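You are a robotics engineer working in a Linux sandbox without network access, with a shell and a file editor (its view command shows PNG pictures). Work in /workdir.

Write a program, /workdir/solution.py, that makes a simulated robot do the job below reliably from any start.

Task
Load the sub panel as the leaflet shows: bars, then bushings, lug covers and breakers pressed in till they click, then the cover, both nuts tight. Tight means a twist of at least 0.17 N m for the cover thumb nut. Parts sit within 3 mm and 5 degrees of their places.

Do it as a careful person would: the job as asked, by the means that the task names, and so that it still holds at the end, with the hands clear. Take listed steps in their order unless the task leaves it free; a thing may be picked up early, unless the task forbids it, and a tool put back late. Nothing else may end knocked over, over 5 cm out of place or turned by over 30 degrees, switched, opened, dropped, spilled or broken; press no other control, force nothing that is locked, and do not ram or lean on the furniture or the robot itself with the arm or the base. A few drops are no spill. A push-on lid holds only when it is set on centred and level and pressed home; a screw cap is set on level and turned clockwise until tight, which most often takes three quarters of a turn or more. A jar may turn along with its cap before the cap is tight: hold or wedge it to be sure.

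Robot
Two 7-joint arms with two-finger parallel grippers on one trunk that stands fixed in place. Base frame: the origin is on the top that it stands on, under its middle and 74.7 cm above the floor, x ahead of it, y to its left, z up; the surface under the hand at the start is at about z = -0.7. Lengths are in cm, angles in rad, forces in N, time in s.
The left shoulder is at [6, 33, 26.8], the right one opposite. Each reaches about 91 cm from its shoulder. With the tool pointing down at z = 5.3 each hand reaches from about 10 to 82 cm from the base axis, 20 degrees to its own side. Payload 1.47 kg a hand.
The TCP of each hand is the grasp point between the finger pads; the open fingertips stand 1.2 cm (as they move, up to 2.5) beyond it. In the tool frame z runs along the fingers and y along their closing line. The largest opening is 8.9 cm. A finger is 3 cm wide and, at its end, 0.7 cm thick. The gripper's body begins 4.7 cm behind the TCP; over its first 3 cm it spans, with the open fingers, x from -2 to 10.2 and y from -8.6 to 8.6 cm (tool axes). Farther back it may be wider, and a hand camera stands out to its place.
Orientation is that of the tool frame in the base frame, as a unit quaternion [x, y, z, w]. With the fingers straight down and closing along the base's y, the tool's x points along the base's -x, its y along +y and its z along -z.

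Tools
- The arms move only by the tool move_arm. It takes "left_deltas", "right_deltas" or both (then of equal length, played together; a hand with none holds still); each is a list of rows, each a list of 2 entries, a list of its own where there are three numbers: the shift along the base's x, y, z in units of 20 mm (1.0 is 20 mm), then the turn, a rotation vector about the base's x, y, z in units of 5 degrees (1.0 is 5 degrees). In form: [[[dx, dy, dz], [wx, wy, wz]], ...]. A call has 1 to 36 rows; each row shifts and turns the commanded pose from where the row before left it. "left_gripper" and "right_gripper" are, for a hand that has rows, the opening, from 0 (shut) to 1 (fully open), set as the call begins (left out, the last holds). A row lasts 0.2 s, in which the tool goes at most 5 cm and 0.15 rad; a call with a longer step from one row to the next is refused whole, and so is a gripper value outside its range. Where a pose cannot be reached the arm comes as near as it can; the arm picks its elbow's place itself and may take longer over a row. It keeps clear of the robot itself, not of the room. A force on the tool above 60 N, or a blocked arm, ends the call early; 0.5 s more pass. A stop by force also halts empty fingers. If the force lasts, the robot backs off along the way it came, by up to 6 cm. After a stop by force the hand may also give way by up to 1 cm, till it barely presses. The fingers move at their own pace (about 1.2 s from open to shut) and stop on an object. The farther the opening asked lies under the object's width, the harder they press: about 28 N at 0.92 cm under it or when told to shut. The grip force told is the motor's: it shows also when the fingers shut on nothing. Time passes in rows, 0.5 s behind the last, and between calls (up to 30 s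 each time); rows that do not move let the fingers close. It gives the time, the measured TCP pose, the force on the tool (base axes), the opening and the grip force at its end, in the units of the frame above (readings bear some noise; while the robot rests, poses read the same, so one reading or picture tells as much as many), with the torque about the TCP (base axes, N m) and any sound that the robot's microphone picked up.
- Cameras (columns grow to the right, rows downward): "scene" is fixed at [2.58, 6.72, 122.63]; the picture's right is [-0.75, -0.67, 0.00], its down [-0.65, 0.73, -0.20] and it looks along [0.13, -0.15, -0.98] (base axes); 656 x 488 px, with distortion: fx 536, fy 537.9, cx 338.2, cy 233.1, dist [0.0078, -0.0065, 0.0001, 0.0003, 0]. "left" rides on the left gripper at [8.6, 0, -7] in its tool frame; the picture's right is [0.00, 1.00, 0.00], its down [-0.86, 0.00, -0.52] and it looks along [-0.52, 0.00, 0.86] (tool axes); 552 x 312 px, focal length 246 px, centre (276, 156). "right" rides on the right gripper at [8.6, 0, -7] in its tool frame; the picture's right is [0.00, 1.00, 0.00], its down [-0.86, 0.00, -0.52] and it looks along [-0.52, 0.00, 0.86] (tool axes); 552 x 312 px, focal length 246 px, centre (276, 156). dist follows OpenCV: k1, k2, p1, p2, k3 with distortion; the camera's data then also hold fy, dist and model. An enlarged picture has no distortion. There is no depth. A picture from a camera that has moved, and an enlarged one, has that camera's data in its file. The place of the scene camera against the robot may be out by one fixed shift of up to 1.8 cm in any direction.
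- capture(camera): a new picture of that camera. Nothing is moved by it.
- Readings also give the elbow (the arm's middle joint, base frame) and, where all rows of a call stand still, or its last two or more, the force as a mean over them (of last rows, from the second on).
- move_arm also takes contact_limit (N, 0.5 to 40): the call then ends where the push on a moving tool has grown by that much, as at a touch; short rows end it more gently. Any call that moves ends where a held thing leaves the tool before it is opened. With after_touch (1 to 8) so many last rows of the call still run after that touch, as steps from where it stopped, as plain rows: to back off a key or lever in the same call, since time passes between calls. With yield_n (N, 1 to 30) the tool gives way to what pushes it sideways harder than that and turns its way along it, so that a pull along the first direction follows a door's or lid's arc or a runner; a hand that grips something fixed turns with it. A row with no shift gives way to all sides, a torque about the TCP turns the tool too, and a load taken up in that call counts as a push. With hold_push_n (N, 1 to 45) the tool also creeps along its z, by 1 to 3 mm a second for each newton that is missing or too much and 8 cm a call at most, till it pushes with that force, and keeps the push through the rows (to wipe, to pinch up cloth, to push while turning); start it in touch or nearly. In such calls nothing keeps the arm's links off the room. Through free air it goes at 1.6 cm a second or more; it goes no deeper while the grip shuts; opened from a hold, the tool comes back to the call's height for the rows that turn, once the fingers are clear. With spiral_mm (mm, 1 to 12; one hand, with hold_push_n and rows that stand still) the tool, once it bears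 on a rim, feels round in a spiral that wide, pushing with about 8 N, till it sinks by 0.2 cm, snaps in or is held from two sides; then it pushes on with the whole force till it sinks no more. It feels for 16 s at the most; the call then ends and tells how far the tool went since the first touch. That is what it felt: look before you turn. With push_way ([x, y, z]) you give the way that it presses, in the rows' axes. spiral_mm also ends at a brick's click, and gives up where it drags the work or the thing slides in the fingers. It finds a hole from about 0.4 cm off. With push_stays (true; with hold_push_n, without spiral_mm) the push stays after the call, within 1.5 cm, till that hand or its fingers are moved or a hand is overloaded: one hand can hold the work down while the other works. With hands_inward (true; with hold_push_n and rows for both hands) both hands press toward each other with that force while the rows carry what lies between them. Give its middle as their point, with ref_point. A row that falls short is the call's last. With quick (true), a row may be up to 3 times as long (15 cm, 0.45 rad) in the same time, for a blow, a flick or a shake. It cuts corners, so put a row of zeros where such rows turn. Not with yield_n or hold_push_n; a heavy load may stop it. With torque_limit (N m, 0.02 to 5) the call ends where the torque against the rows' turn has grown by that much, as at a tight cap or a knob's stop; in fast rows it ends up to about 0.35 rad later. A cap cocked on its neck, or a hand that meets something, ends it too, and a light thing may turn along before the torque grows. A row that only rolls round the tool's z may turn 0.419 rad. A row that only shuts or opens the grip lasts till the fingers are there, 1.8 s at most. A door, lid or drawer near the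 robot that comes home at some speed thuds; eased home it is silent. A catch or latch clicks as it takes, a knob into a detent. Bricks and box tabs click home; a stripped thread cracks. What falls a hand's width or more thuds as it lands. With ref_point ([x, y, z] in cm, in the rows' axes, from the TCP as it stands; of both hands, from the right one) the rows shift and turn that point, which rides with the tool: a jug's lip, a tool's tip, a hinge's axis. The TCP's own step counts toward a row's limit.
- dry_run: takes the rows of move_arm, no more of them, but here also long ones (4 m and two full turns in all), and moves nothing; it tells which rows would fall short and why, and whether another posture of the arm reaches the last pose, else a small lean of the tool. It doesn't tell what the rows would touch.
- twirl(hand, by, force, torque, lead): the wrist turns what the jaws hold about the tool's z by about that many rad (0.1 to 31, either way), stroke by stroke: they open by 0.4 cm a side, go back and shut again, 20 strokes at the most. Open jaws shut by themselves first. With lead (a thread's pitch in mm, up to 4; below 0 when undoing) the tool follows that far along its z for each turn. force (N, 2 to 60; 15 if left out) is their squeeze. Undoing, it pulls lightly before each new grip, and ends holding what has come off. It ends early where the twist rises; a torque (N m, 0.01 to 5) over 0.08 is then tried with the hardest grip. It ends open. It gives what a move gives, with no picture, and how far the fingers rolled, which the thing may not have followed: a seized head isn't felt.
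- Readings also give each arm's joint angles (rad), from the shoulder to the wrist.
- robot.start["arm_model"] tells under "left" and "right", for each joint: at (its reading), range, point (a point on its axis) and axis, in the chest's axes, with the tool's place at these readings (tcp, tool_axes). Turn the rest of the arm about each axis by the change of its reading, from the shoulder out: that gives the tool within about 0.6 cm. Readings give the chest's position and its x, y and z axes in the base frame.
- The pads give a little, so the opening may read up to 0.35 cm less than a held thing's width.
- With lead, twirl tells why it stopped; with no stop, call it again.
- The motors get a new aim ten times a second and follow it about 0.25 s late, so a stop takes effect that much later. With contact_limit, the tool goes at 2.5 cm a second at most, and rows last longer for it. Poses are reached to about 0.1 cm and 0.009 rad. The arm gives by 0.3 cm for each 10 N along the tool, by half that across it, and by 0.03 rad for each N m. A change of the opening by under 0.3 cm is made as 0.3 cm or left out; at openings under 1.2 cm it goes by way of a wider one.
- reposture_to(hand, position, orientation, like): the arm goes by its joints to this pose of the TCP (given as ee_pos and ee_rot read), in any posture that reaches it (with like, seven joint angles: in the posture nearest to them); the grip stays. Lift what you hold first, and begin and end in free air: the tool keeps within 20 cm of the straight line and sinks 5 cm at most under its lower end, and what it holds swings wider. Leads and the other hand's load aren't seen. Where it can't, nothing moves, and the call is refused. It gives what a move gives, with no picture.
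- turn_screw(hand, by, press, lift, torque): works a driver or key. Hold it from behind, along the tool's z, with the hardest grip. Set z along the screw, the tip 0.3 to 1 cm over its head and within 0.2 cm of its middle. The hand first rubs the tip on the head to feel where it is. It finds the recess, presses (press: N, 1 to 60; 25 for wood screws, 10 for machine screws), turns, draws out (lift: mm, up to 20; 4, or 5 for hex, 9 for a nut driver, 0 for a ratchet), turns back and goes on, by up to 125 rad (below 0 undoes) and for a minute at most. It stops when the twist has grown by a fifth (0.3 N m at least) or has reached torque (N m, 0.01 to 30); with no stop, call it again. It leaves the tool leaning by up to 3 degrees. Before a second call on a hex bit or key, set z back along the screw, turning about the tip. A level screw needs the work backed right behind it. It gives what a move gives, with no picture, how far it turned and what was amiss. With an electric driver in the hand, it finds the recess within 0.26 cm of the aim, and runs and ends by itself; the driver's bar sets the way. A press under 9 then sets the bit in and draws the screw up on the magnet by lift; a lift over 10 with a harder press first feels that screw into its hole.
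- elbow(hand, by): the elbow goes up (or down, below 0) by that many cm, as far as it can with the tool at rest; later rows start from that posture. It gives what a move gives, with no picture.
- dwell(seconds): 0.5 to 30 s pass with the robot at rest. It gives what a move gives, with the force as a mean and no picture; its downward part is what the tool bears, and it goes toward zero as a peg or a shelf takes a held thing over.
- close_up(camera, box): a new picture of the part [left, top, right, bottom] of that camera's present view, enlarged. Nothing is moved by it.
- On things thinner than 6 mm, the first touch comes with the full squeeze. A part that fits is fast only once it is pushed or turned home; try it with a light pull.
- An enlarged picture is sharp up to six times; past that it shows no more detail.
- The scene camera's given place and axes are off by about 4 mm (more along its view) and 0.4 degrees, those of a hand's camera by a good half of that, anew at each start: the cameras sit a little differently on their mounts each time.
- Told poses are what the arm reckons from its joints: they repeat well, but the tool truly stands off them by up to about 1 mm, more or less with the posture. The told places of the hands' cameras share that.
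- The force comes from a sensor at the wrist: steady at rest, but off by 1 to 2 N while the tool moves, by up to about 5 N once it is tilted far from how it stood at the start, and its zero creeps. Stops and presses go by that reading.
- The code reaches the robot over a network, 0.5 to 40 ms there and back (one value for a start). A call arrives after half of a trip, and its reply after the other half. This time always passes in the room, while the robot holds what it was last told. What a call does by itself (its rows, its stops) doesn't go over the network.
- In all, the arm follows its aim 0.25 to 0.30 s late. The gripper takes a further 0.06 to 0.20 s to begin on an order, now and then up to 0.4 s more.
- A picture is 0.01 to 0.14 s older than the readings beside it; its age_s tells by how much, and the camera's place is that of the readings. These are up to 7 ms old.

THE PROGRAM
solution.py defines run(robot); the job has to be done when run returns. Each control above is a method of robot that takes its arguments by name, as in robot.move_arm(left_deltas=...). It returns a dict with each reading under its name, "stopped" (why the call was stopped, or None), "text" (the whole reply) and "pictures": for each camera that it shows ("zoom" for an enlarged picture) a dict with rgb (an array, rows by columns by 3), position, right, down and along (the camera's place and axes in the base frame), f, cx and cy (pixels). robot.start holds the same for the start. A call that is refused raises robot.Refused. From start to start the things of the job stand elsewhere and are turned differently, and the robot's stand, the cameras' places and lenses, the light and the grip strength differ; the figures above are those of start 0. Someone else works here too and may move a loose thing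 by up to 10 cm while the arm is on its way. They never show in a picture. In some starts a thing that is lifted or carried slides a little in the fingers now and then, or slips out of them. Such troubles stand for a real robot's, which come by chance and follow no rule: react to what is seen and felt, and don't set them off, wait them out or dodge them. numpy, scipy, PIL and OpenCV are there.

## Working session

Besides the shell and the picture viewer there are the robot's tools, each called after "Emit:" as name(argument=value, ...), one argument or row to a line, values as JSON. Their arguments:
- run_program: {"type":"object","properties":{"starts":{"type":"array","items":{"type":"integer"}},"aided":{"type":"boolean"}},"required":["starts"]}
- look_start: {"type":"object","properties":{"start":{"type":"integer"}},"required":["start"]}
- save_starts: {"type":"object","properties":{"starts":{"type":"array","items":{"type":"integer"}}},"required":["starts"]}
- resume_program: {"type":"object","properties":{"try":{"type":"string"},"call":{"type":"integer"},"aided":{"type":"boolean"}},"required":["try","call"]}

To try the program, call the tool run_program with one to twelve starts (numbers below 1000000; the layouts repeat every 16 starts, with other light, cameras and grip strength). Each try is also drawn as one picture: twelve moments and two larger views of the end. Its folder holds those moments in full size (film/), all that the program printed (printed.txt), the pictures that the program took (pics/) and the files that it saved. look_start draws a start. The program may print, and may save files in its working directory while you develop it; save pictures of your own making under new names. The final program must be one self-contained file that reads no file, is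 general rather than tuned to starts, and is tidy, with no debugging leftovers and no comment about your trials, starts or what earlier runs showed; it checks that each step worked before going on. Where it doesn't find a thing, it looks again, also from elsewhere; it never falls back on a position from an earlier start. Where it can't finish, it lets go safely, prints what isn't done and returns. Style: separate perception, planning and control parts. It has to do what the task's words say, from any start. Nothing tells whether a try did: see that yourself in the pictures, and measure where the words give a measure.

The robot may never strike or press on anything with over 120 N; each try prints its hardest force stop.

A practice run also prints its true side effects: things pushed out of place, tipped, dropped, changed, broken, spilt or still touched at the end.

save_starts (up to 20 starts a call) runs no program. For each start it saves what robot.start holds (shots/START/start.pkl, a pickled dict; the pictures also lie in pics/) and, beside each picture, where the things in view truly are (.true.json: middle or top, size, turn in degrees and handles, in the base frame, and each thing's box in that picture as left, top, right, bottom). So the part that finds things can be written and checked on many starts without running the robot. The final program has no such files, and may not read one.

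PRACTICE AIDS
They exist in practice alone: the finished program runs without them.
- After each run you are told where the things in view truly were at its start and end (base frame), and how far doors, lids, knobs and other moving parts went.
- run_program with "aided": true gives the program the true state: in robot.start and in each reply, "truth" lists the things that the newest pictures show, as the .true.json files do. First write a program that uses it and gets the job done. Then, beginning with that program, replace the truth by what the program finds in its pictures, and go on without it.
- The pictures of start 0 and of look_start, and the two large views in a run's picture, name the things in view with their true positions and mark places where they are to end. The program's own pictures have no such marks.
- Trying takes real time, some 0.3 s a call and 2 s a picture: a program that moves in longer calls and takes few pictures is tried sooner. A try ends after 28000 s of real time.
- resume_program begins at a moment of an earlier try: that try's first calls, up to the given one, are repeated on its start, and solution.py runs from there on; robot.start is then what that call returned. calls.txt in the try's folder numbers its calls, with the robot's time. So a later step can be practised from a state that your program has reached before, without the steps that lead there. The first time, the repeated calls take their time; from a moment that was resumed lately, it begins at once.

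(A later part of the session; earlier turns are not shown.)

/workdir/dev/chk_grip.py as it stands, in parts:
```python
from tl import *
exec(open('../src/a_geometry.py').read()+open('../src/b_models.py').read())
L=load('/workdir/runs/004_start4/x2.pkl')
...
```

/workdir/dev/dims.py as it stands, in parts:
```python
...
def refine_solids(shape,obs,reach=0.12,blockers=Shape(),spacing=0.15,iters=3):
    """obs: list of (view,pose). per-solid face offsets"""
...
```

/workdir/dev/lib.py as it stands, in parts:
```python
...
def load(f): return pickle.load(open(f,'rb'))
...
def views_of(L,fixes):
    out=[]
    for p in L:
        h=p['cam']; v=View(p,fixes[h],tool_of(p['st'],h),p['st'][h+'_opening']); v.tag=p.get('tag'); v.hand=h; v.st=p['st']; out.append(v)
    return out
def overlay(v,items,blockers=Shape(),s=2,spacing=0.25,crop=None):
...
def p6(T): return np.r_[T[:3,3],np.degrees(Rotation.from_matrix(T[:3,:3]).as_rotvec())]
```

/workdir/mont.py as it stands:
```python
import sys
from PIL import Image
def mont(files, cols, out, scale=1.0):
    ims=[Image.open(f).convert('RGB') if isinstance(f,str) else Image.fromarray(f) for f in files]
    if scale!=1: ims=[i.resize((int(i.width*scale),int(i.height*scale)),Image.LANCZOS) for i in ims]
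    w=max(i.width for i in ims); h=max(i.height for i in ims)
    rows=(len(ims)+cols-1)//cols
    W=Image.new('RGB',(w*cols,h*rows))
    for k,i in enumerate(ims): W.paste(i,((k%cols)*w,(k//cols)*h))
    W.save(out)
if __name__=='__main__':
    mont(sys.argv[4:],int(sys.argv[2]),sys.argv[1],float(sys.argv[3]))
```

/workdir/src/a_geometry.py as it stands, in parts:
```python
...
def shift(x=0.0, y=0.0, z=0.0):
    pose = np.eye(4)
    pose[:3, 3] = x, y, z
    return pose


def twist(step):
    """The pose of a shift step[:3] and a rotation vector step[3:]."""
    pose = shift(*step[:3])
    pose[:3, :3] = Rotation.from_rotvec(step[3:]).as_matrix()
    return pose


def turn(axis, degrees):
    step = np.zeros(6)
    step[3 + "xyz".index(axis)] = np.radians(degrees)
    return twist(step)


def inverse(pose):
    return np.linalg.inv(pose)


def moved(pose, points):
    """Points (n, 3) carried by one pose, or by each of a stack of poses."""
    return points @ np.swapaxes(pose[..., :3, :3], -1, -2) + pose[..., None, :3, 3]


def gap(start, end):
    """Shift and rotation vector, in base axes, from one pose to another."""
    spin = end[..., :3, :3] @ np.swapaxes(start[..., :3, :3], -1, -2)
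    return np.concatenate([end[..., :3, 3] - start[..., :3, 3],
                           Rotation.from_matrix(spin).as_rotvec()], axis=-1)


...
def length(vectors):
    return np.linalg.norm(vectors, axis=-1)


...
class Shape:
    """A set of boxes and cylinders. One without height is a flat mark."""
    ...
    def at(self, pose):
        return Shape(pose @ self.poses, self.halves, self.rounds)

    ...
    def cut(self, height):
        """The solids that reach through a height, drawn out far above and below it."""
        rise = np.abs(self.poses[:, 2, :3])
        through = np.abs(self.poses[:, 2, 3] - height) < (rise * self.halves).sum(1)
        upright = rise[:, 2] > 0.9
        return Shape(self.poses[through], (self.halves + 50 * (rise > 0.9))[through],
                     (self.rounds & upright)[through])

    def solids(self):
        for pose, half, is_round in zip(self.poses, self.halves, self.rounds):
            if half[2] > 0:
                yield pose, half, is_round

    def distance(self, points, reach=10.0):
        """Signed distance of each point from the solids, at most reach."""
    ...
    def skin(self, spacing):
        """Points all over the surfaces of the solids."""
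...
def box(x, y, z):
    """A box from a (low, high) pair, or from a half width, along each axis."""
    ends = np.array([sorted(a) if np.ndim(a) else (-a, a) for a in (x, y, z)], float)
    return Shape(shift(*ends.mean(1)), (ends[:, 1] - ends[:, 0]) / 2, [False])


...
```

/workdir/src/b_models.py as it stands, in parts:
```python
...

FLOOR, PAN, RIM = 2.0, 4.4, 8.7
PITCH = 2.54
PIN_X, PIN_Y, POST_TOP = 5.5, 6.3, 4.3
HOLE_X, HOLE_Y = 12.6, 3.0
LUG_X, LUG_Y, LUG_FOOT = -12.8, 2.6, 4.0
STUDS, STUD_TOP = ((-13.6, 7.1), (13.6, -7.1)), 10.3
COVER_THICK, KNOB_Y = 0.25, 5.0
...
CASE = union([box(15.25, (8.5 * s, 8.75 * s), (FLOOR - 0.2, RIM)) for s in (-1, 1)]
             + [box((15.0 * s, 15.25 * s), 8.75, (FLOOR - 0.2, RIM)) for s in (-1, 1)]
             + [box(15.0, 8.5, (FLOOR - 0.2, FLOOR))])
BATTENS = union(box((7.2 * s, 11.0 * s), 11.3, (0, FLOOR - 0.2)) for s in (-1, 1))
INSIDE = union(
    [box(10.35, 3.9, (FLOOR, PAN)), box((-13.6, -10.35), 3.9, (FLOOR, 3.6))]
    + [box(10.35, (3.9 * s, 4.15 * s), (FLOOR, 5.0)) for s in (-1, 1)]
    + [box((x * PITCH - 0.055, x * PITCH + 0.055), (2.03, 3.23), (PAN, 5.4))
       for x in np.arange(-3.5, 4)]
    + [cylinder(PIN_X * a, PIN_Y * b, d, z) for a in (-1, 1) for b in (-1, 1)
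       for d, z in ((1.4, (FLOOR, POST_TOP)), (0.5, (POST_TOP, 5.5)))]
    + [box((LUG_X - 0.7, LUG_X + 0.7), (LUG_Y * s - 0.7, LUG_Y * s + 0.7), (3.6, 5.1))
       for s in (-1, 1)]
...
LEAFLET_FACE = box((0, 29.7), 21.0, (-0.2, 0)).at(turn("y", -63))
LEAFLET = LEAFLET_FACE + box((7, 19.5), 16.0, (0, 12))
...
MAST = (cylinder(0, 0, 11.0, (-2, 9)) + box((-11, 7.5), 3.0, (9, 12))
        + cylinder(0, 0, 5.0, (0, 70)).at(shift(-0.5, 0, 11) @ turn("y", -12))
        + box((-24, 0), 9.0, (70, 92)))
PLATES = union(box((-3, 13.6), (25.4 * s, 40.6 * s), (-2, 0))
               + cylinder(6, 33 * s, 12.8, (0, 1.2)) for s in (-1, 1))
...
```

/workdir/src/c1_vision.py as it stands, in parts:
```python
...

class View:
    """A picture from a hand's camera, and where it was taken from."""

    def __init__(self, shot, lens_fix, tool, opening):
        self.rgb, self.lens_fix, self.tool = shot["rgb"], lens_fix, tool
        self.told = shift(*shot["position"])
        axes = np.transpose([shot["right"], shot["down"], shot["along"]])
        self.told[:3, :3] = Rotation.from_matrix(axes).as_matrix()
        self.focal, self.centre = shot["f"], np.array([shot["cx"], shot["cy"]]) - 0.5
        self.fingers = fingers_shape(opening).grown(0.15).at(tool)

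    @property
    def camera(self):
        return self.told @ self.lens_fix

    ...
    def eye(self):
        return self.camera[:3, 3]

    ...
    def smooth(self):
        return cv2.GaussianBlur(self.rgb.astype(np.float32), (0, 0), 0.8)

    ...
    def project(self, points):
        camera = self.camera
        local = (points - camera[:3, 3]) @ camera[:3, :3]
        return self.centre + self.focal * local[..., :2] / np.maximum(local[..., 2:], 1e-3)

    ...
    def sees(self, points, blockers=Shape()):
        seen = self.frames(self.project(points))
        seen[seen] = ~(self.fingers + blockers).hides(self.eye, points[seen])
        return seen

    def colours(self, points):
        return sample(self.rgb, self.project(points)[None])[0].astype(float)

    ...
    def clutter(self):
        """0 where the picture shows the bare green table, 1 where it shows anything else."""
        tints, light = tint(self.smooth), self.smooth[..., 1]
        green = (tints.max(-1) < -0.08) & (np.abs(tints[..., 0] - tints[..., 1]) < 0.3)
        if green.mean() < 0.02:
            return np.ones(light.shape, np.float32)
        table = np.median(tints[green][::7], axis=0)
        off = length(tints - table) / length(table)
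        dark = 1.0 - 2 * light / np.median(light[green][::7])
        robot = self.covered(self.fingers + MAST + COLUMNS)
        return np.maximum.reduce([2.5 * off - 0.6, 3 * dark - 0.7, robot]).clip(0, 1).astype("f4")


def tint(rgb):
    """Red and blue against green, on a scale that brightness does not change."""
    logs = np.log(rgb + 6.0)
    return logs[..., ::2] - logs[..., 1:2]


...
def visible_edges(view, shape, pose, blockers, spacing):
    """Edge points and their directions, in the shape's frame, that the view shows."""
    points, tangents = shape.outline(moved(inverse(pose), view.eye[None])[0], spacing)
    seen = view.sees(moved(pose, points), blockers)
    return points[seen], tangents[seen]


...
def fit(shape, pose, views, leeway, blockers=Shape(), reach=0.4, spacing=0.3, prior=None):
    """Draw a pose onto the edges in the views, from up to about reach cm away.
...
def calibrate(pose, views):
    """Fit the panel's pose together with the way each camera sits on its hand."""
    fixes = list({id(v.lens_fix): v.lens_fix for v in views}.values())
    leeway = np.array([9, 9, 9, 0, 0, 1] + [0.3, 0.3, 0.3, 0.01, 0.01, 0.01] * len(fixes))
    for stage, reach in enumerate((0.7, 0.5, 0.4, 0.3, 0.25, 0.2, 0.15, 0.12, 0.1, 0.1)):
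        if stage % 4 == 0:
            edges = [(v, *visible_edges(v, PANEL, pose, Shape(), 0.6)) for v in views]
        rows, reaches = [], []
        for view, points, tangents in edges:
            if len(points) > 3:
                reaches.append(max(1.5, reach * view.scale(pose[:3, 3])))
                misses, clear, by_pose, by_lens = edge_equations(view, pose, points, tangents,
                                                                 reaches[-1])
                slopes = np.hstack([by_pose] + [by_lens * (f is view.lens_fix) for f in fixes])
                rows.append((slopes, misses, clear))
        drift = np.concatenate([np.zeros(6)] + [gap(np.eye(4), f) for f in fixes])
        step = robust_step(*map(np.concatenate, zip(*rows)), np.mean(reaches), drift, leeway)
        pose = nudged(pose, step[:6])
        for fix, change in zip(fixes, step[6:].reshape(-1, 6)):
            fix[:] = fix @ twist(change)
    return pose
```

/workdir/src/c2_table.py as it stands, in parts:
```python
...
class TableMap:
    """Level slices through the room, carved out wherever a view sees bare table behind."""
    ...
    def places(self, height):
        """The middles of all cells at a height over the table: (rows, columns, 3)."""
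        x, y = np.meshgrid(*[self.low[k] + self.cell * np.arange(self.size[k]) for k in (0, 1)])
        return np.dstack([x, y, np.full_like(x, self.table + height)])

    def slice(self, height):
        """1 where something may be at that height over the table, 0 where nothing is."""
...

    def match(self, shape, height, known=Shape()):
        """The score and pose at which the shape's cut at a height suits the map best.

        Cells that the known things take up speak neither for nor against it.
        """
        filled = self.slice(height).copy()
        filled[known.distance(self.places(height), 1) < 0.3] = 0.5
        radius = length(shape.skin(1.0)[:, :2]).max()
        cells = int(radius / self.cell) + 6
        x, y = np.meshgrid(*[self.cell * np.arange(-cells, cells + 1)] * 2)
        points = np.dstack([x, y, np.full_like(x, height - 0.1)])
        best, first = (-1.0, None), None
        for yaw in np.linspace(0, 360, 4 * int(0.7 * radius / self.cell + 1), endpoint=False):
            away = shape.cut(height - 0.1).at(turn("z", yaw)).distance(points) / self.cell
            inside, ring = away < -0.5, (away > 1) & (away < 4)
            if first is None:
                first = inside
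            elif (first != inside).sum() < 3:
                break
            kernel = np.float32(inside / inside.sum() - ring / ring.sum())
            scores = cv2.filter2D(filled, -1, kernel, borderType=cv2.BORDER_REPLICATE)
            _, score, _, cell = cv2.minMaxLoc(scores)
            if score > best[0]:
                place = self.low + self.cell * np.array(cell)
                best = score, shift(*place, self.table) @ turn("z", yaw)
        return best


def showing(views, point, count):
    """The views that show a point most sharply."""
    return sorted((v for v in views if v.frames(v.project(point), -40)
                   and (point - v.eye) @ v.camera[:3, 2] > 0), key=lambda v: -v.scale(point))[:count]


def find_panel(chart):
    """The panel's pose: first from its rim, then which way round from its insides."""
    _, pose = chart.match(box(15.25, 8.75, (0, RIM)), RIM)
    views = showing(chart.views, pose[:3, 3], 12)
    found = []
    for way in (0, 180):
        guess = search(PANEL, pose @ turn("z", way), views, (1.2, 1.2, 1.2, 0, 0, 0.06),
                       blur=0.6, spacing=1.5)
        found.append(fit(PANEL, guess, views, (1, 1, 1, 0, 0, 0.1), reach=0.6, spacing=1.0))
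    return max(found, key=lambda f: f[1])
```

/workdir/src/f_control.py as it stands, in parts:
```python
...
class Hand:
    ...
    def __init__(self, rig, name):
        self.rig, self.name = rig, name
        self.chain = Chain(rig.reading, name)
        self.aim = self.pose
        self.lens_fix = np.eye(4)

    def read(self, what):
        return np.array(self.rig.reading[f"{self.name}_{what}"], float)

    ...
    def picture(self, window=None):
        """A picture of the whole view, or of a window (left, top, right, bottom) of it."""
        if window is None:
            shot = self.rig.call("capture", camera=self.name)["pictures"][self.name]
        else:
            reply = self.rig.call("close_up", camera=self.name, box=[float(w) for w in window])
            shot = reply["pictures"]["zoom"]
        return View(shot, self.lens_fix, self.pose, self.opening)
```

View /tmp/m.png

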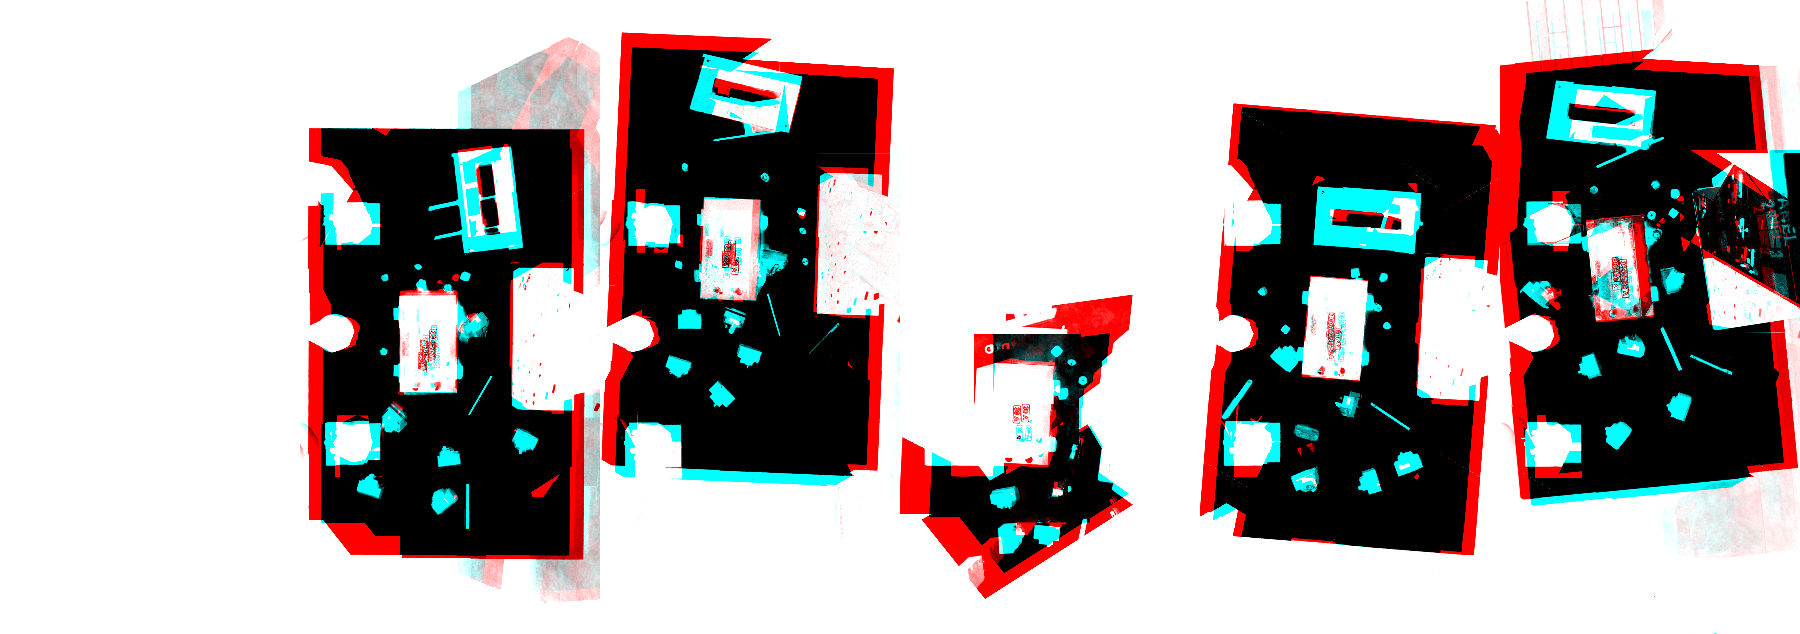

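```bash
cd /workdir/dev; cat > t_seg.py <<'E'
from lib import *
ims=[]
for s in range(16,32):
    fx={'left':np.eye(4),'right':np.eye(4)}
    V=views_of(load(f'/workdir/data/survey{s}.pkl'),fx); V=[v for v in V if v.tag=='survey']
    g=np.stack(np.meshgrid(np.arange(15,55,1.),np.arange(-50,50,1.),[-0.6]),-1).reshape(-1,3)
    o=[s]
    for h in ('right','left'):
        per=[tint(v.colours(g[v.sees(g)])) for v in V if v.hand==h and v.sees(g).sum()>200]
        m=np.array([np.median(p,0) for p in per]); o+=[np.median(np.concatenate(per),0),np.percentile(m,75,axis=0)-np.percentile(m,25,axis=0)]
    print(*o,[round(V[k].grain,1) for k in (8,28)])
    best=lambda h: max([v for v in V if v.hand==h],key=lambda v:v.sees(g).sum())
    ims+=[best('right').rgb,best('left').rgb]
mont(ims,6,'/tmp/m.png',0.55)
E
python3 t_seg.py
```

```text
16 [-0.07  -0.282] [0.022 0.012] [-0.061 -0.277] [0.031 0.02 ] [5.0, 4.9]
17 [-0.164 -0.295] [0.093 0.013] [-0.126 -0.331] [0.05  0.014] [7.8, 4.2]
18 [-0.209 -0.206] [0.009 0.008] [-0.113 -0.251] [0.055 0.018] [7.3, 5.7]
19 [-0.205 -0.301] [0.114 0.006] [-0.127 -0.342] [0.128 0.025] [8.5, 5.8]
20 [-0.194 -0.227] [0.095 0.022] [-0.175 -0.204] [0.027 0.009] [10.5, 5.2]
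21 [-0.227 -0.241] [0.012 0.007] [-0.223 -0.223] [0.014 0.009] [7.1, 5.9]
22 [-0.182 -0.223] [0.083 0.091] [-0.134 -0.257] [0.01  0.013] [6.9, 4.3]
23 [-0.169 -0.219] [0.122 0.016] [-0.168 -0.228] [0.124 0.032] [9.0, 6.1]
24 [-0.057 -0.424] [0.083 0.11 ] [-0.036 -0.425] [0.08  0.076] [5.7, 6.0]
25 [-0.214 -0.23 ] [0.021 0.007] [-0.21  -0.223] [0.169 0.035] [7.9, 8.8]
26 [-0.076 -0.22 ] [0.072 0.087] [-0.049 -0.208] [0.068 0.055] [9.6, 8.8]
27 [-0.101 -0.508] [0.093 0.304] [-0.029 -0.567] [0.039 0.035] [6.9, 4.0]
28 [-0.252 -0.317] [0.033 0.019] [-0.251 -0.343] [0.031 0.031] [6.0, 4.1]
29 [-0.053 -0.358] [0.088 0.206] [-0.024 -0.373] [0.075 0.022] [5.8, 4.8]
30 [-0.262 -0.192] [0.008 0.004] [-0.251 -0.204] [0.025 0.024] [9.5, 4.9]
31 [-0.293 -0.495] [0.013 0.009] [-0.262 -0.494] [0.186 0.295] [7.0, 6.7]
```

View /tmp/m.png

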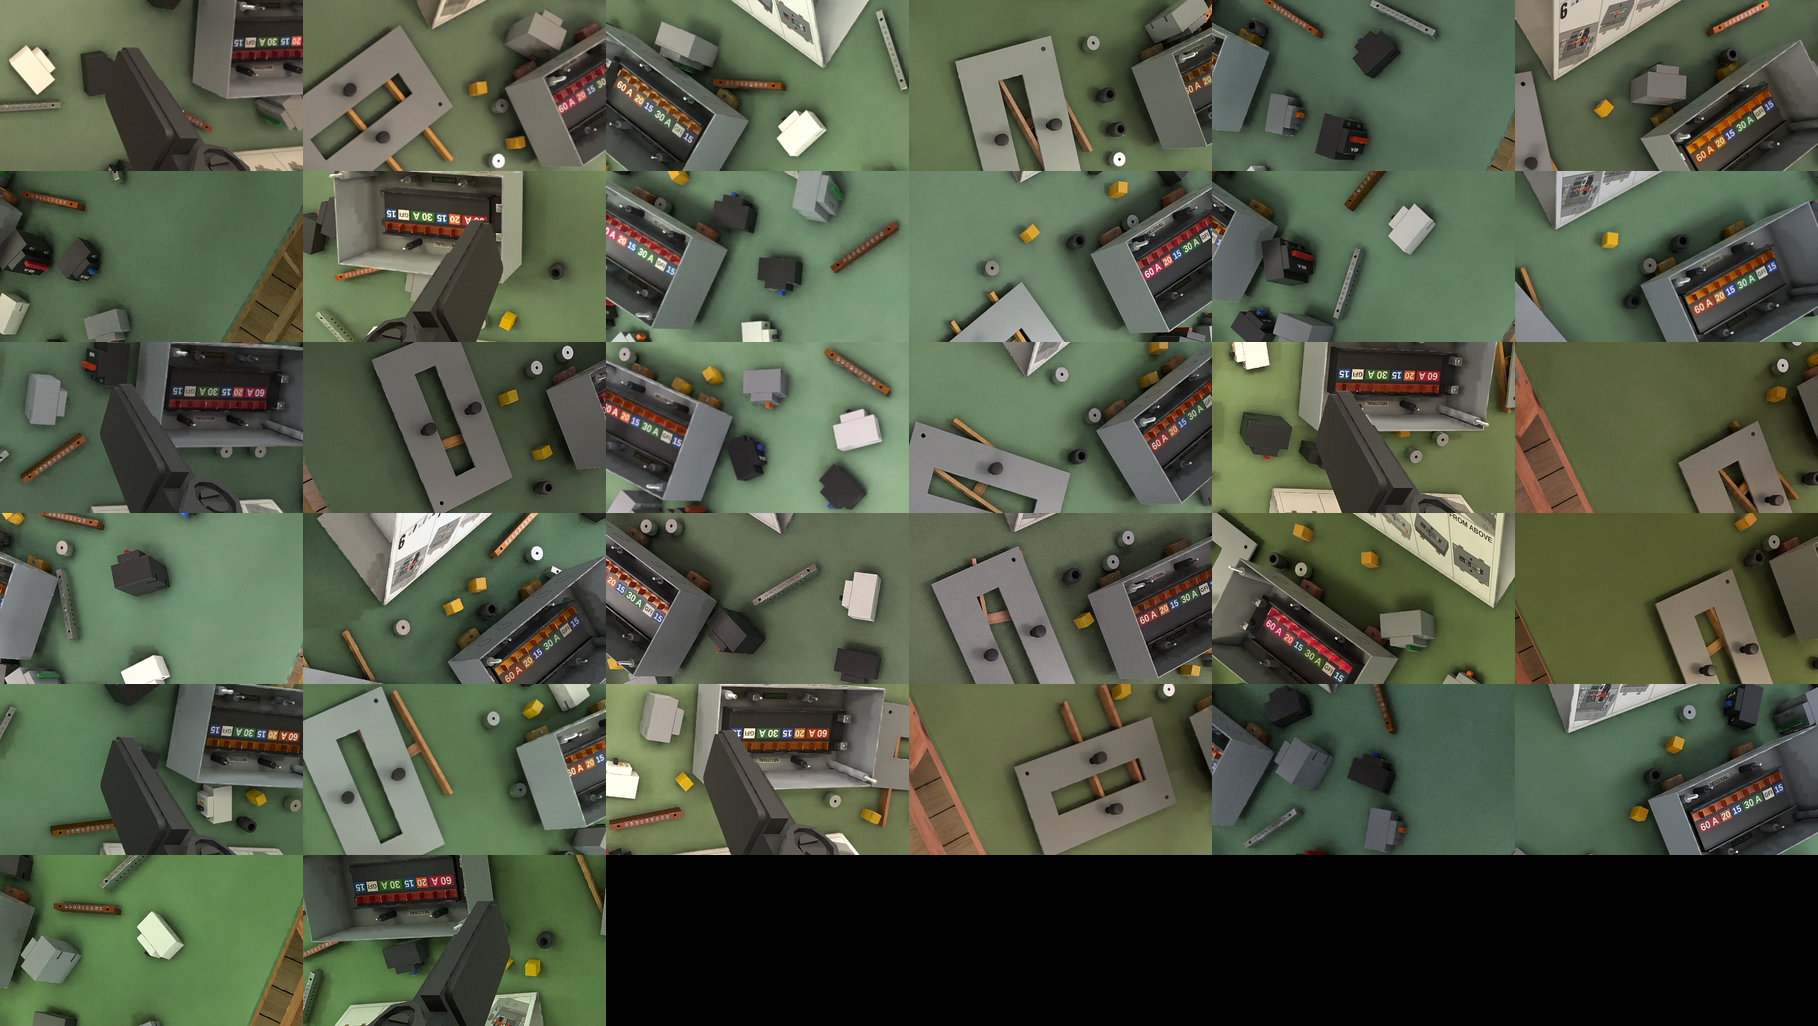

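```bash
cd /workdir; python3 - <<'E'
s=open('src/c1_vision.py').read()
s=s.replace('''class View:
    """A picture from a hand's camera, and where it was taken from."""

    def __init__(self, shot, lens_fix, tool, opening):
        self.rgb, self.lens_fix, self.tool = shot["rgb"], lens_fix, tool''','''class Lens:
    """What is learnt of one camera: how it sits on its hand, and how it shows colours."""

    def __init__(self):
        self.fix = np.eye(4)
        self.table, self.grey = np.array([-0.15, -0.25]), np.zeros(2)

    def learn_colours(self, views):
        """Most of what shows over the work area is either green table or grey."""
        area = np.stack(np.meshgrid(np.arange(15, 60), np.arange(-50, 50), 0), -1).reshape(-1, 3)
        colours = np.concatenate([v.colours(area[v.sees(area)]) for v in views
                                  if v.lens is self and v.sees(area).any()])
        tints = tint(colours[(colours.max(1) > 40) & (colours.max(1) < 240)])
        is_table = tints.sum(1) < np.percentile(tints.sum(1), 60)
        for _ in range(5):
            self.table, self.grey = (np.median(tints[k], axis=0) for k in (is_table, ~is_table))
            is_table = length(tints - self.table) < length(tints - self.grey)


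class View:
    """A picture from a hand's camera, and where it was taken from."""

    def __init__(self, shot, lens, tool, opening):
        self.rgb, self.lens, self.tool = shot["rgb"], lens, tool''')
s=s.replace("self.told @ self.lens_fix","self.told @ self.lens.fix")
a=s.index('''        tints, light = tint(self.smooth)'''); b=s.index("        robot = self.covered")
s=s[:a]+'''        tints, light = tint(self.smooth), self.smooth[..., 1]
        contrast = length(self.lens.table - self.lens.grey)
        bare = length(tints - self.lens.table) < 0.3 * contrast
        if bare.mean() < 0.03:
            return np.ones(light.shape, np.float32)
        off = length(tints - np.median(tints[bare][::7], axis=0)) / contrast
        dark = 1.0 - 2 * light / np.median(light[bare][::7])
'''+s[b:]
s=s.replace("fixes = list({id(v.lens_fix): v.lens_fix for v in views}.values())","lenses = list(dict.fromkeys(v.lens for v in views))")
s=s.replace("* len(fixes))","* len(lenses))").replace("by_lens * (f is view.lens_fix) for f in fixes","by_lens * (k is view.lens) for k in lenses")
s=s.replace("[gap(np.eye(4), f) for f in fixes]","[gap(np.eye(4), k.fix) for k in lenses]")
s=s.replace('''        for fix, change in zip(fixes, step[6:].reshape(-1, 6)):
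            fix[:] = fix @ twist(change)''','''        for lens, change in zip(lenses, step[6:].reshape(-1, 6)):
            lens.fix = lens.fix @ twist(change)''')
open('src/c1_vision.py','w').write(s)
s=open('src/f_control.py').read()
s=s.replace("self.lens_fix = np.eye(4)","self.lens = Lens()").replace("self.lens_fix,","self.lens,")
open('src/f_control.py','w').write(s)
s=open('src/b_models.py').read()
s=s.replace("FLOOR, PAN, RIM = 2.0, 4.4, 8.7","FLOOR, PAN, RIM = 2.1, 4.5, 8.8").replace("5.5, 6.3, 4.3","5.5, 6.3, 4.4").replace("-12.8, 2.6, 4.0","-12.8, 2.6, 3.7").replace("(13.6, -7.1)), 10.3","(13.6, -7.1)), 10.4")
s=s.replace("(FLOOR, 3.6))]","(FLOOR, LUG_FOOT))]").replace("(FLOOR, 5.0))","(FLOOR, 5.1))").replace("(PAN, 5.4))","(PAN, 5.5))").replace("(POST_TOP, 5.5)","(POST_TOP, 5.6)").replace("(3.6, 5.1))","(LUG_FOOT, 5.2))")
open('src/b_models.py','w').write(s)
s=open('dev/lib.py').read()
s+='''
def survey(s):
    fx={'left':Lens(),'right':Lens()}
    V=views_of(load(f'/workdir/data/survey{s}.pkl'),fx)
    for l in fx.values(): l.learn_colours([v for v in V if v.tag=='survey'])
    tr={(t['name'],tuple(t['centre'])):t for v in V for t in v.st.get('truth',[])}
    return V,fx,list(tr.values())
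'''
open('dev/lib.py','w').write(s)
E
cat > dev/t_map.py <<'E'
from lib import *
ims=[];out={}
for s in range(16,32):
    V,fx,tr=survey(s); t=time.time()
    M=TableMap([v for v in V if v.tag=='survey'],-0.6,(5,-55),(55,55),0.5)
    P,sup=find_panel(M); P0=P; P=calibrate(P,V)
    z=np.mean([t['foot_top_z'][0] for t in tr if 'bar' in t['name']])
    print(s,round(sup,2),p6(P)[[0,1,5]],'dz %.2f'%(P[2,3]-z),'moved %.2f'%length(gap(P0,P)[:3]),np.r_[fx['left'].table,fx['left'].grey,fx['right'].table,fx['right'].grey].round(2),len(tr),round(time.time()-t,1))
    out[s]=(P,{h:l.fix for h,l in fx.items()})
    M=TableMap(V,P[2,3],(-10,-85),(80,95),0.3)
    ims.append(np.uint8(np.dstack([M.slice(h) for h in (2.4,1.5,1.5)])*255)[::-1])
pickle.dump(out,open('/workdir/data/cal.pkl','wb'))
mont(ims,8,'/tmp/m.png',0.8)
E
cd dev; python3 t_map.py
```

```text
16 0.43 [ 28.52   -2.944 -90.092] dz 0.11 moved 0.41 [-0.07 -0.29  0.06 -0.1  -0.08 -0.29  0.08 -0.11] 17 7.9
17 0.65 [ 28.6    -7.858 -94.411] dz 0.03 moved 0.23 [-0.15 -0.35 -0.01 -0.11 -0.18 -0.31 -0.03 -0.09] 17 7.1
18 0.65 [ 29.139  15.048 -86.274] dz 0.01 moved 0.22 [-0.13 -0.27  0.03 -0.1  -0.22 -0.21 -0.05 -0.05] 17 7.5
19 0.52 [ 28.93   25.359 -92.766] dz -0.04 moved 0.28 [-0.15 -0.36  0.04 -0.17 -0.22 -0.3   0.02 -0.15] 17 6.3
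20 0.64 [ 31.551   0.08  -89.202] dz -0.05 moved 0.13 [-0.19 -0.22 -0.04 -0.03 -0.21 -0.24 -0.04 -0.06] 16 8.1
21 0.61 [ 30.835  13.933 -92.773] dz 0.04 moved 0.29 [-0.24 -0.24 -0.04  0.   -0.24 -0.25 -0.03 -0.03] 17 7.5
22 0.51 [ 29.997 -14.881 -93.372] dz 0.03 moved 0.42 [-0.14 -0.27  0.03 -0.05 -0.2  -0.24 -0.01 -0.04] 17 7.1
23 0.61 [ 31.545  -1.483 -83.9  ] dz 0.05 moved 0.31 [-0.19 -0.26  0.01  0.   -0.19 -0.23  0.03  0.  ] 17 7.8
24 0.53 [ 26.51  -24.239 -92.913] dz 0.03 moved 0.32 [-0.06 -0.45  0.09 -0.13 -0.09 -0.45  0.06 -0.13] 17 6.5
25 0.53 [ 26.384  12.725 -83.859] dz 0.01 moved 0.39 [-0.24 -0.26 -0.01 -0.02 -0.23 -0.24  0.01 -0.04] 17 7.3
26 0.57 [ 30.519   1.619 -94.741] dz 0.02 moved 0.18 [-0.08 -0.24  0.04 -0.01 -0.09 -0.23  0.04 -0.02] 17 7.9
27 0.65 [ 28.388 -17.103 -93.721] dz -0.49 moved 0.20 [-0.04 -0.58  0.09 -0.17 -0.13 -0.54  0.01 -0.13] 17 6.1
28 0.56 [ 29.789  -7.125 -96.451] dz 0.08 moved 0.57 [-0.27 -0.36 -0.06 -0.08 -0.27 -0.33 -0.04 -0.08] 17 7.2
29 0.55 [ 29.635 -23.859 -92.397] dz 0.02 moved 0.60 [-0.05 -0.39  0.06 -0.11 -0.08 -0.38  0.04 -0.1 ] 17 6.5
30 0.51 [ 29.121  13.091 -95.449] dz 0.00 moved 0.28 [-0.27 -0.23 -0.04  0.02 -0.28 -0.2  -0.04  0.01] 17 7.4
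31 0.66 [ 25.83   19.423 -84.41 ] dz 0.10 moved 0.12 [-0.3  -0.53 -0.07 -0.16 -0.31 -0.5  -0.06 -0.16] 17 6.5
```

View /tmp/m.png

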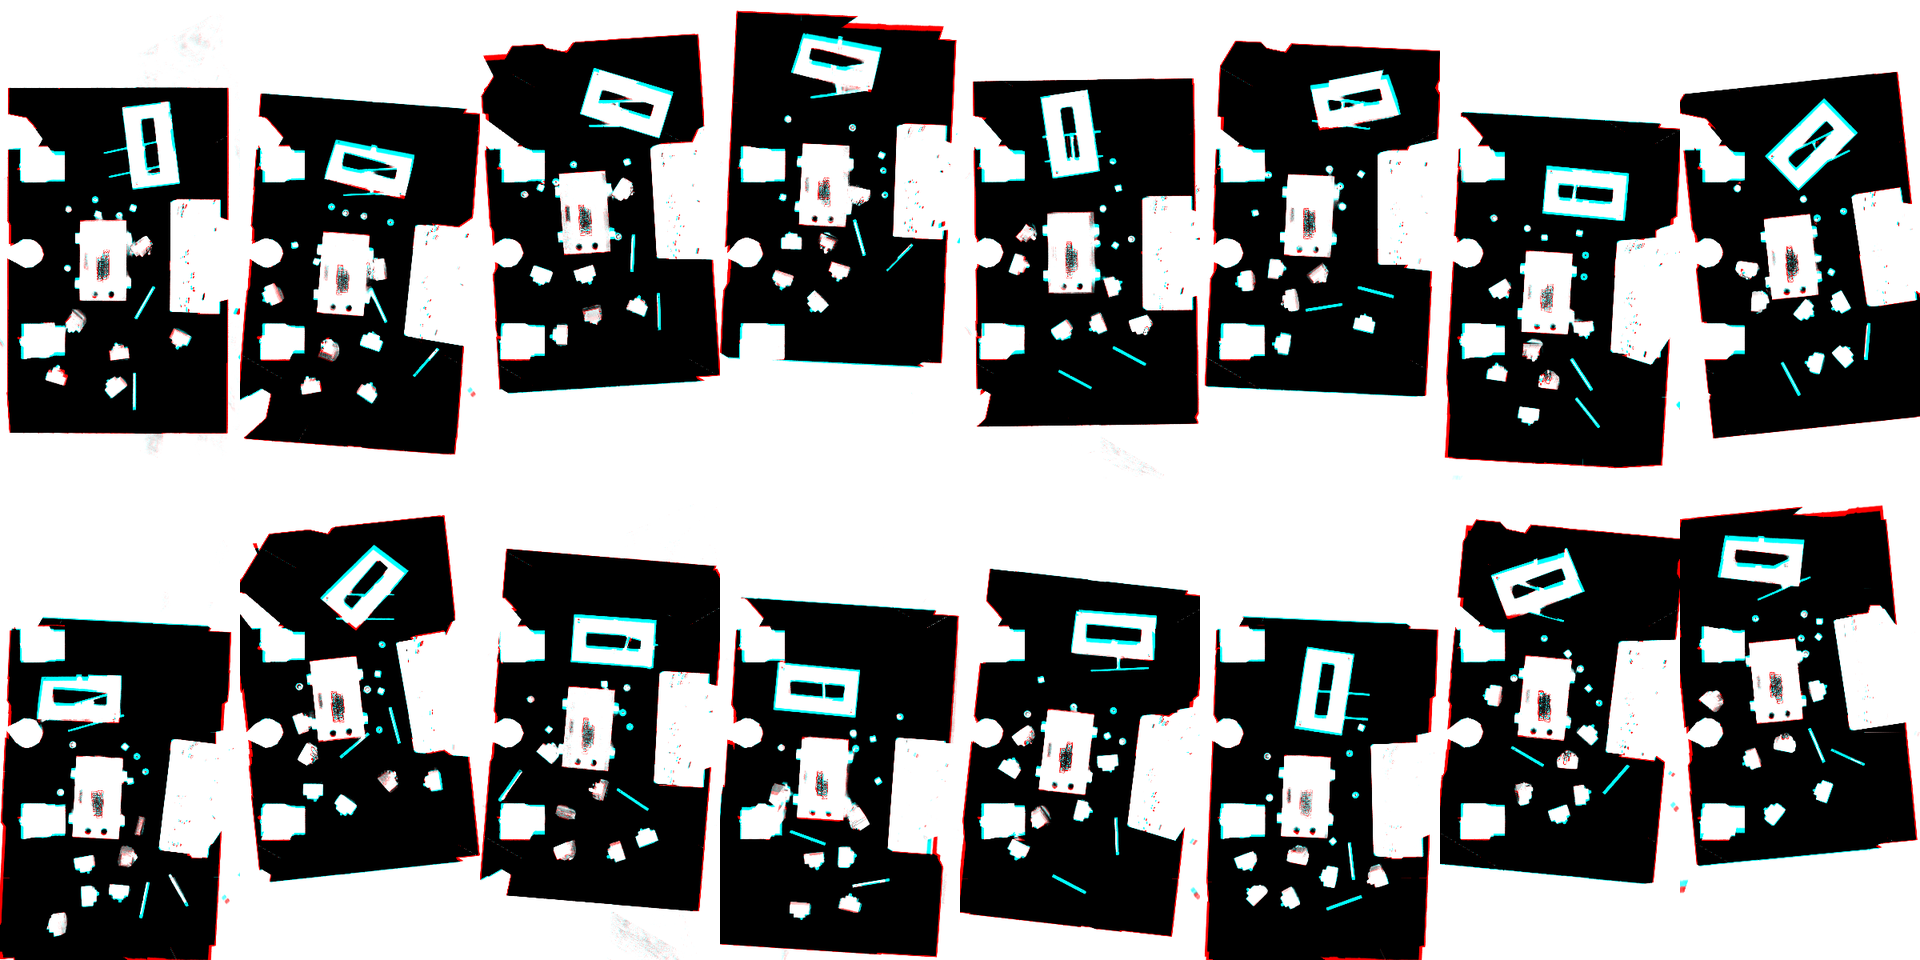

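```bash
cd /workdir; python3 - <<'E'
s=open('src/c2_table.py').read()
a=s.index("    def match(self"); b=s.index("def showing")
s=s[:a]+'''    def matches(self, shape, height, known=Shape(), count=1):
        """Scores and poses at which the shape's cut at a height suits the map, the best first.

        Cells that the known things take up speak neither for nor against it.
        """
        filled = self.slice(height).copy()
        filled[known.distance(self.places(height), 1) < 0.2] = 0.4
        section = shape.cut(height - 0.1)
        radius = length(shape.skin(1.0)[:, :2]).max()
        cells = int(radius / self.cell) + 6
        x, y = np.meshgrid(*[self.cell * np.arange(-cells, cells + 1)] * 2)
        points = np.dstack([x, y, np.full_like(x, height)])
        best, yaws, first = np.full_like(filled, -1), np.zeros_like(filled), None
        for yaw in np.linspace(0, 360, 4 * int(0.7 * radius / self.cell + 1), endpoint=False):
            away = section.at(turn("z", yaw)).distance(points) / self.cell
            inside, ring = away < -0.5, (away > 1) & (away < 4)
            if first is None:
                first = inside
            elif (first != inside).sum() < 3:
                break
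            kernel = np.float32(inside / inside.sum() - ring / ring.sum())
            scores = cv2.filter2D(filled, -1, kernel, borderType=cv2.BORDER_REPLICATE)
            yaws[scores > best] = yaw
            best = np.maximum(best, scores)
        found = []
        for _ in range(count):
            _, score, _, cell = cv2.minMaxLoc(best)
            place = self.low + self.cell * np.array(cell)
            found.append((score, shift(*place, self.table) @ turn("z", yaws[cell[::-1]])))
            cv2.circle(best, cell, int(0.6 * radius / self.cell) + 2, -1, -1)
        return found


'''+s[b:]
s=s.replace("_, pose = chart.match(box(15.25, 8.75, (0, RIM)), RIM)","_, pose = chart.matches(box(15.25, 8.75, (0, RIM)), RIM)[0]")
open('src/c2_table.py','w').write(s)
E
cat > dev/t_leaf.py <<'E'
from dims import *
cal=load('/workdir/data/cal.pkl'); ims=[]
for s in (16,20,26,30):
    V,fx,tr=survey(s); P,f=cal[s]
    for h in fx: fx[h].fix=f[h]
    t=[t for t in tr if t['name']=='leaflet'][0]; print(t)
    T=shift(t['centre'][0],t['centre'][1],P[2,3])@turn('z',t['yaw']+90)@shift(x=-9.65)
    if s==20:
        S=Shape(*list(LEAFLET_FACE.solids())[0]); 
        W=sorted(V,key=lambda v:-len(visible_edges(v,S,T,Shape(),1)[0]))[:9]
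        ims+=[overlay(v,[(LEAFLET,T)],s=1.1,spacing=1) for v in W]
mont(ims,3,'/tmp/m.png',1)
E
cd dev; python3 t_leaf.py
```

```text
{'name': 'leaflet', 'centre': [63.5, -1.4, 12.6], 'size': [42.0, 19.3, 26.5], 'yaw': -90.0, 'tilt': 0, 'foot_top_z': [-0.7, 25.9]}
{'name': 'leaflet', 'centre': [68.2, -0.2, 12.7], 'size': [42.0, 19.3, 26.5], 'yaw': -90.0, 'tilt': 0, 'foot_top_z': [-0.6, 26.0]}
{'name': 'leaflet', 'centre': [66.0, 1.4, 12.6], 'size': [42.0, 19.3, 26.5], 'yaw': -93.0, 'tilt': 0, 'foot_top_z': [-0.7, 25.8]}
{'name': 'leaflet', 'centre': [64.1, 12.3, 12.5], 'size': [42.0, 19.3, 26.5], 'yaw': -97.0, 'tilt': 0, 'foot_top_z': [-0.7, 25.8]}
```

View /tmp/m.png

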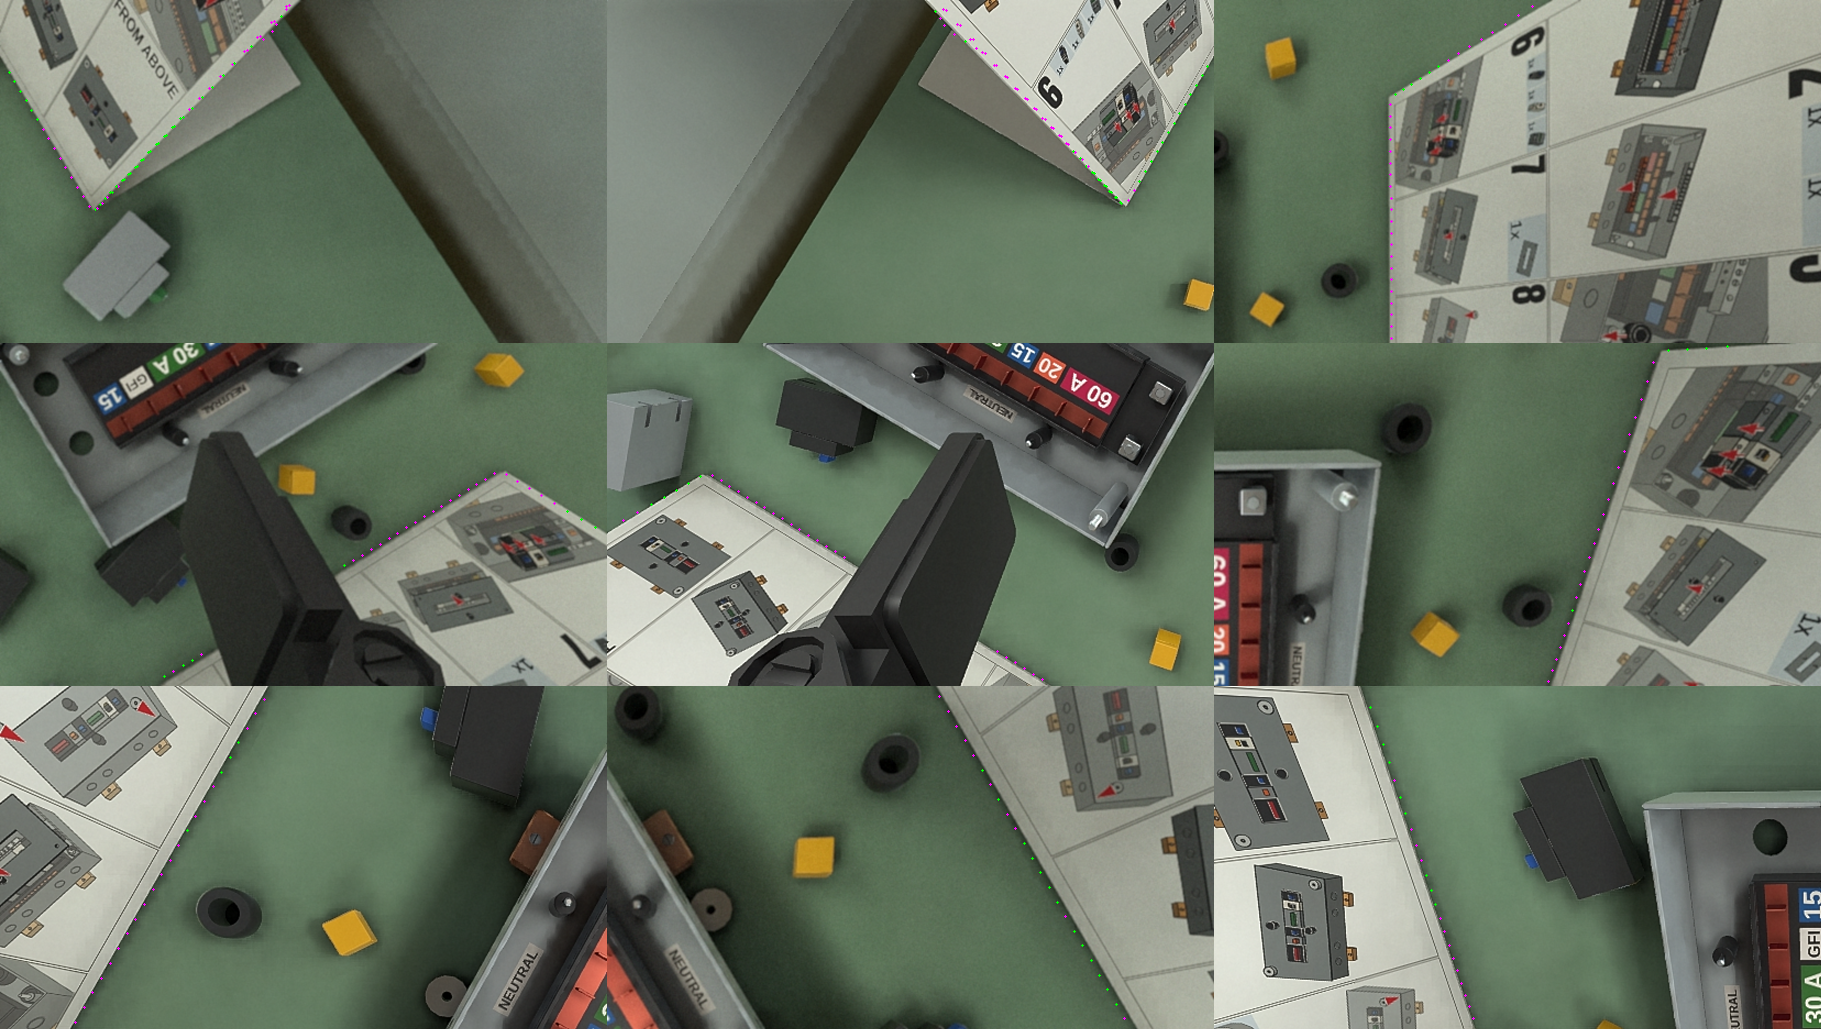

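```bash
cd /workdir/dev; cat > t_leaf.py <<'E'
from dims import *
cal=load('/workdir/data/cal.pkl'); ims=[]; obs=[];ob2=[]
for s in (16,20,26,30):
    V,fx,tr=survey(s); P,f=cal[s]
    for h in fx: fx[h].fix=f[h]
    t=[t for t in tr if t['name']=='leaflet'][0]
    T=shift(t['centre'][0],t['centre'][1],P[2,3])@turn('z',t['yaw']+90)@shift(x=-9.65)
    T1,sup=fit(LEAFLET_FACE,T,V,(1,1,.02,0.0,.1,.1),reach=0.8,spacing=1); print(p6(inverse(T)@T1),sup)
    obs+=[(v,P) for v in V]
    if s in (20,26):
        for pt in (moved(P,np.array([[9,10,1.]]))[0],moved(P,np.array([[-9,-10,1.]]))[0],np.array([5,0,0.]),np.array([12,-33,0.])):
            v=max(V,key=lambda v:-length(v.project(pt)-(276,156))-1000*(not v.sees(pt[None],CASE.at(P))[0]))
            ims.append(overlay(v,[(BATTENS,P),(MAST+PLATES,np.eye(4))],CASE.at(P),s=1.1,spacing=0.5))
S=refine_solids(BATTENS+CASE,obs,reach=0.5,spacing=0.4,iters=4)
mont(ims,3,'/tmp/m.png',1)
E
python3 t_leaf.py
```

```text
[ 0.072 -0.011  0.026 -0.     2.19  -0.38 ] 0.5977613925933838
[0.204 0.092 0.006 0.    1.08  0.213] 0.5622663497924805
[ 0.082  0.058  0.032 -0.071  1.344 -0.141] 0.7217912673950195
[ 0.136  0.09   0.027 -0.17   1.38  -0.163] 0.6574478149414062
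0 box x -10.91 -6.91 y -10.95 10.87 z -0.02 1.77 [159 256 356 461  54  80]
1 box x 6.96 10.93 y -10.87 10.83 z -0.08 1.87 [237 135 349 470  54  64]
2 box x -15.29 15.29 y -8.77 -8.50 z 2.00 8.84 [ 297  323 6052 6243  258 3156]
3 box x -15.29 15.29 y 8.49 8.77 z 1.64 8.81 [ 512  488 4042 6101    0 2540]
4 box x -15.26 -14.98 y -8.77 8.79 z 1.81 8.82 [3421 2321  765  698  324 2716]
5 box x 15.00 15.26 y -8.77 8.79 z 1.79 8.80 [2344 3239  663  697  211 2620]
6 box x -14.97 14.98 y -8.49 8.52 z 1.90 2.06 [1055  992 2209    0    0 2223]
```

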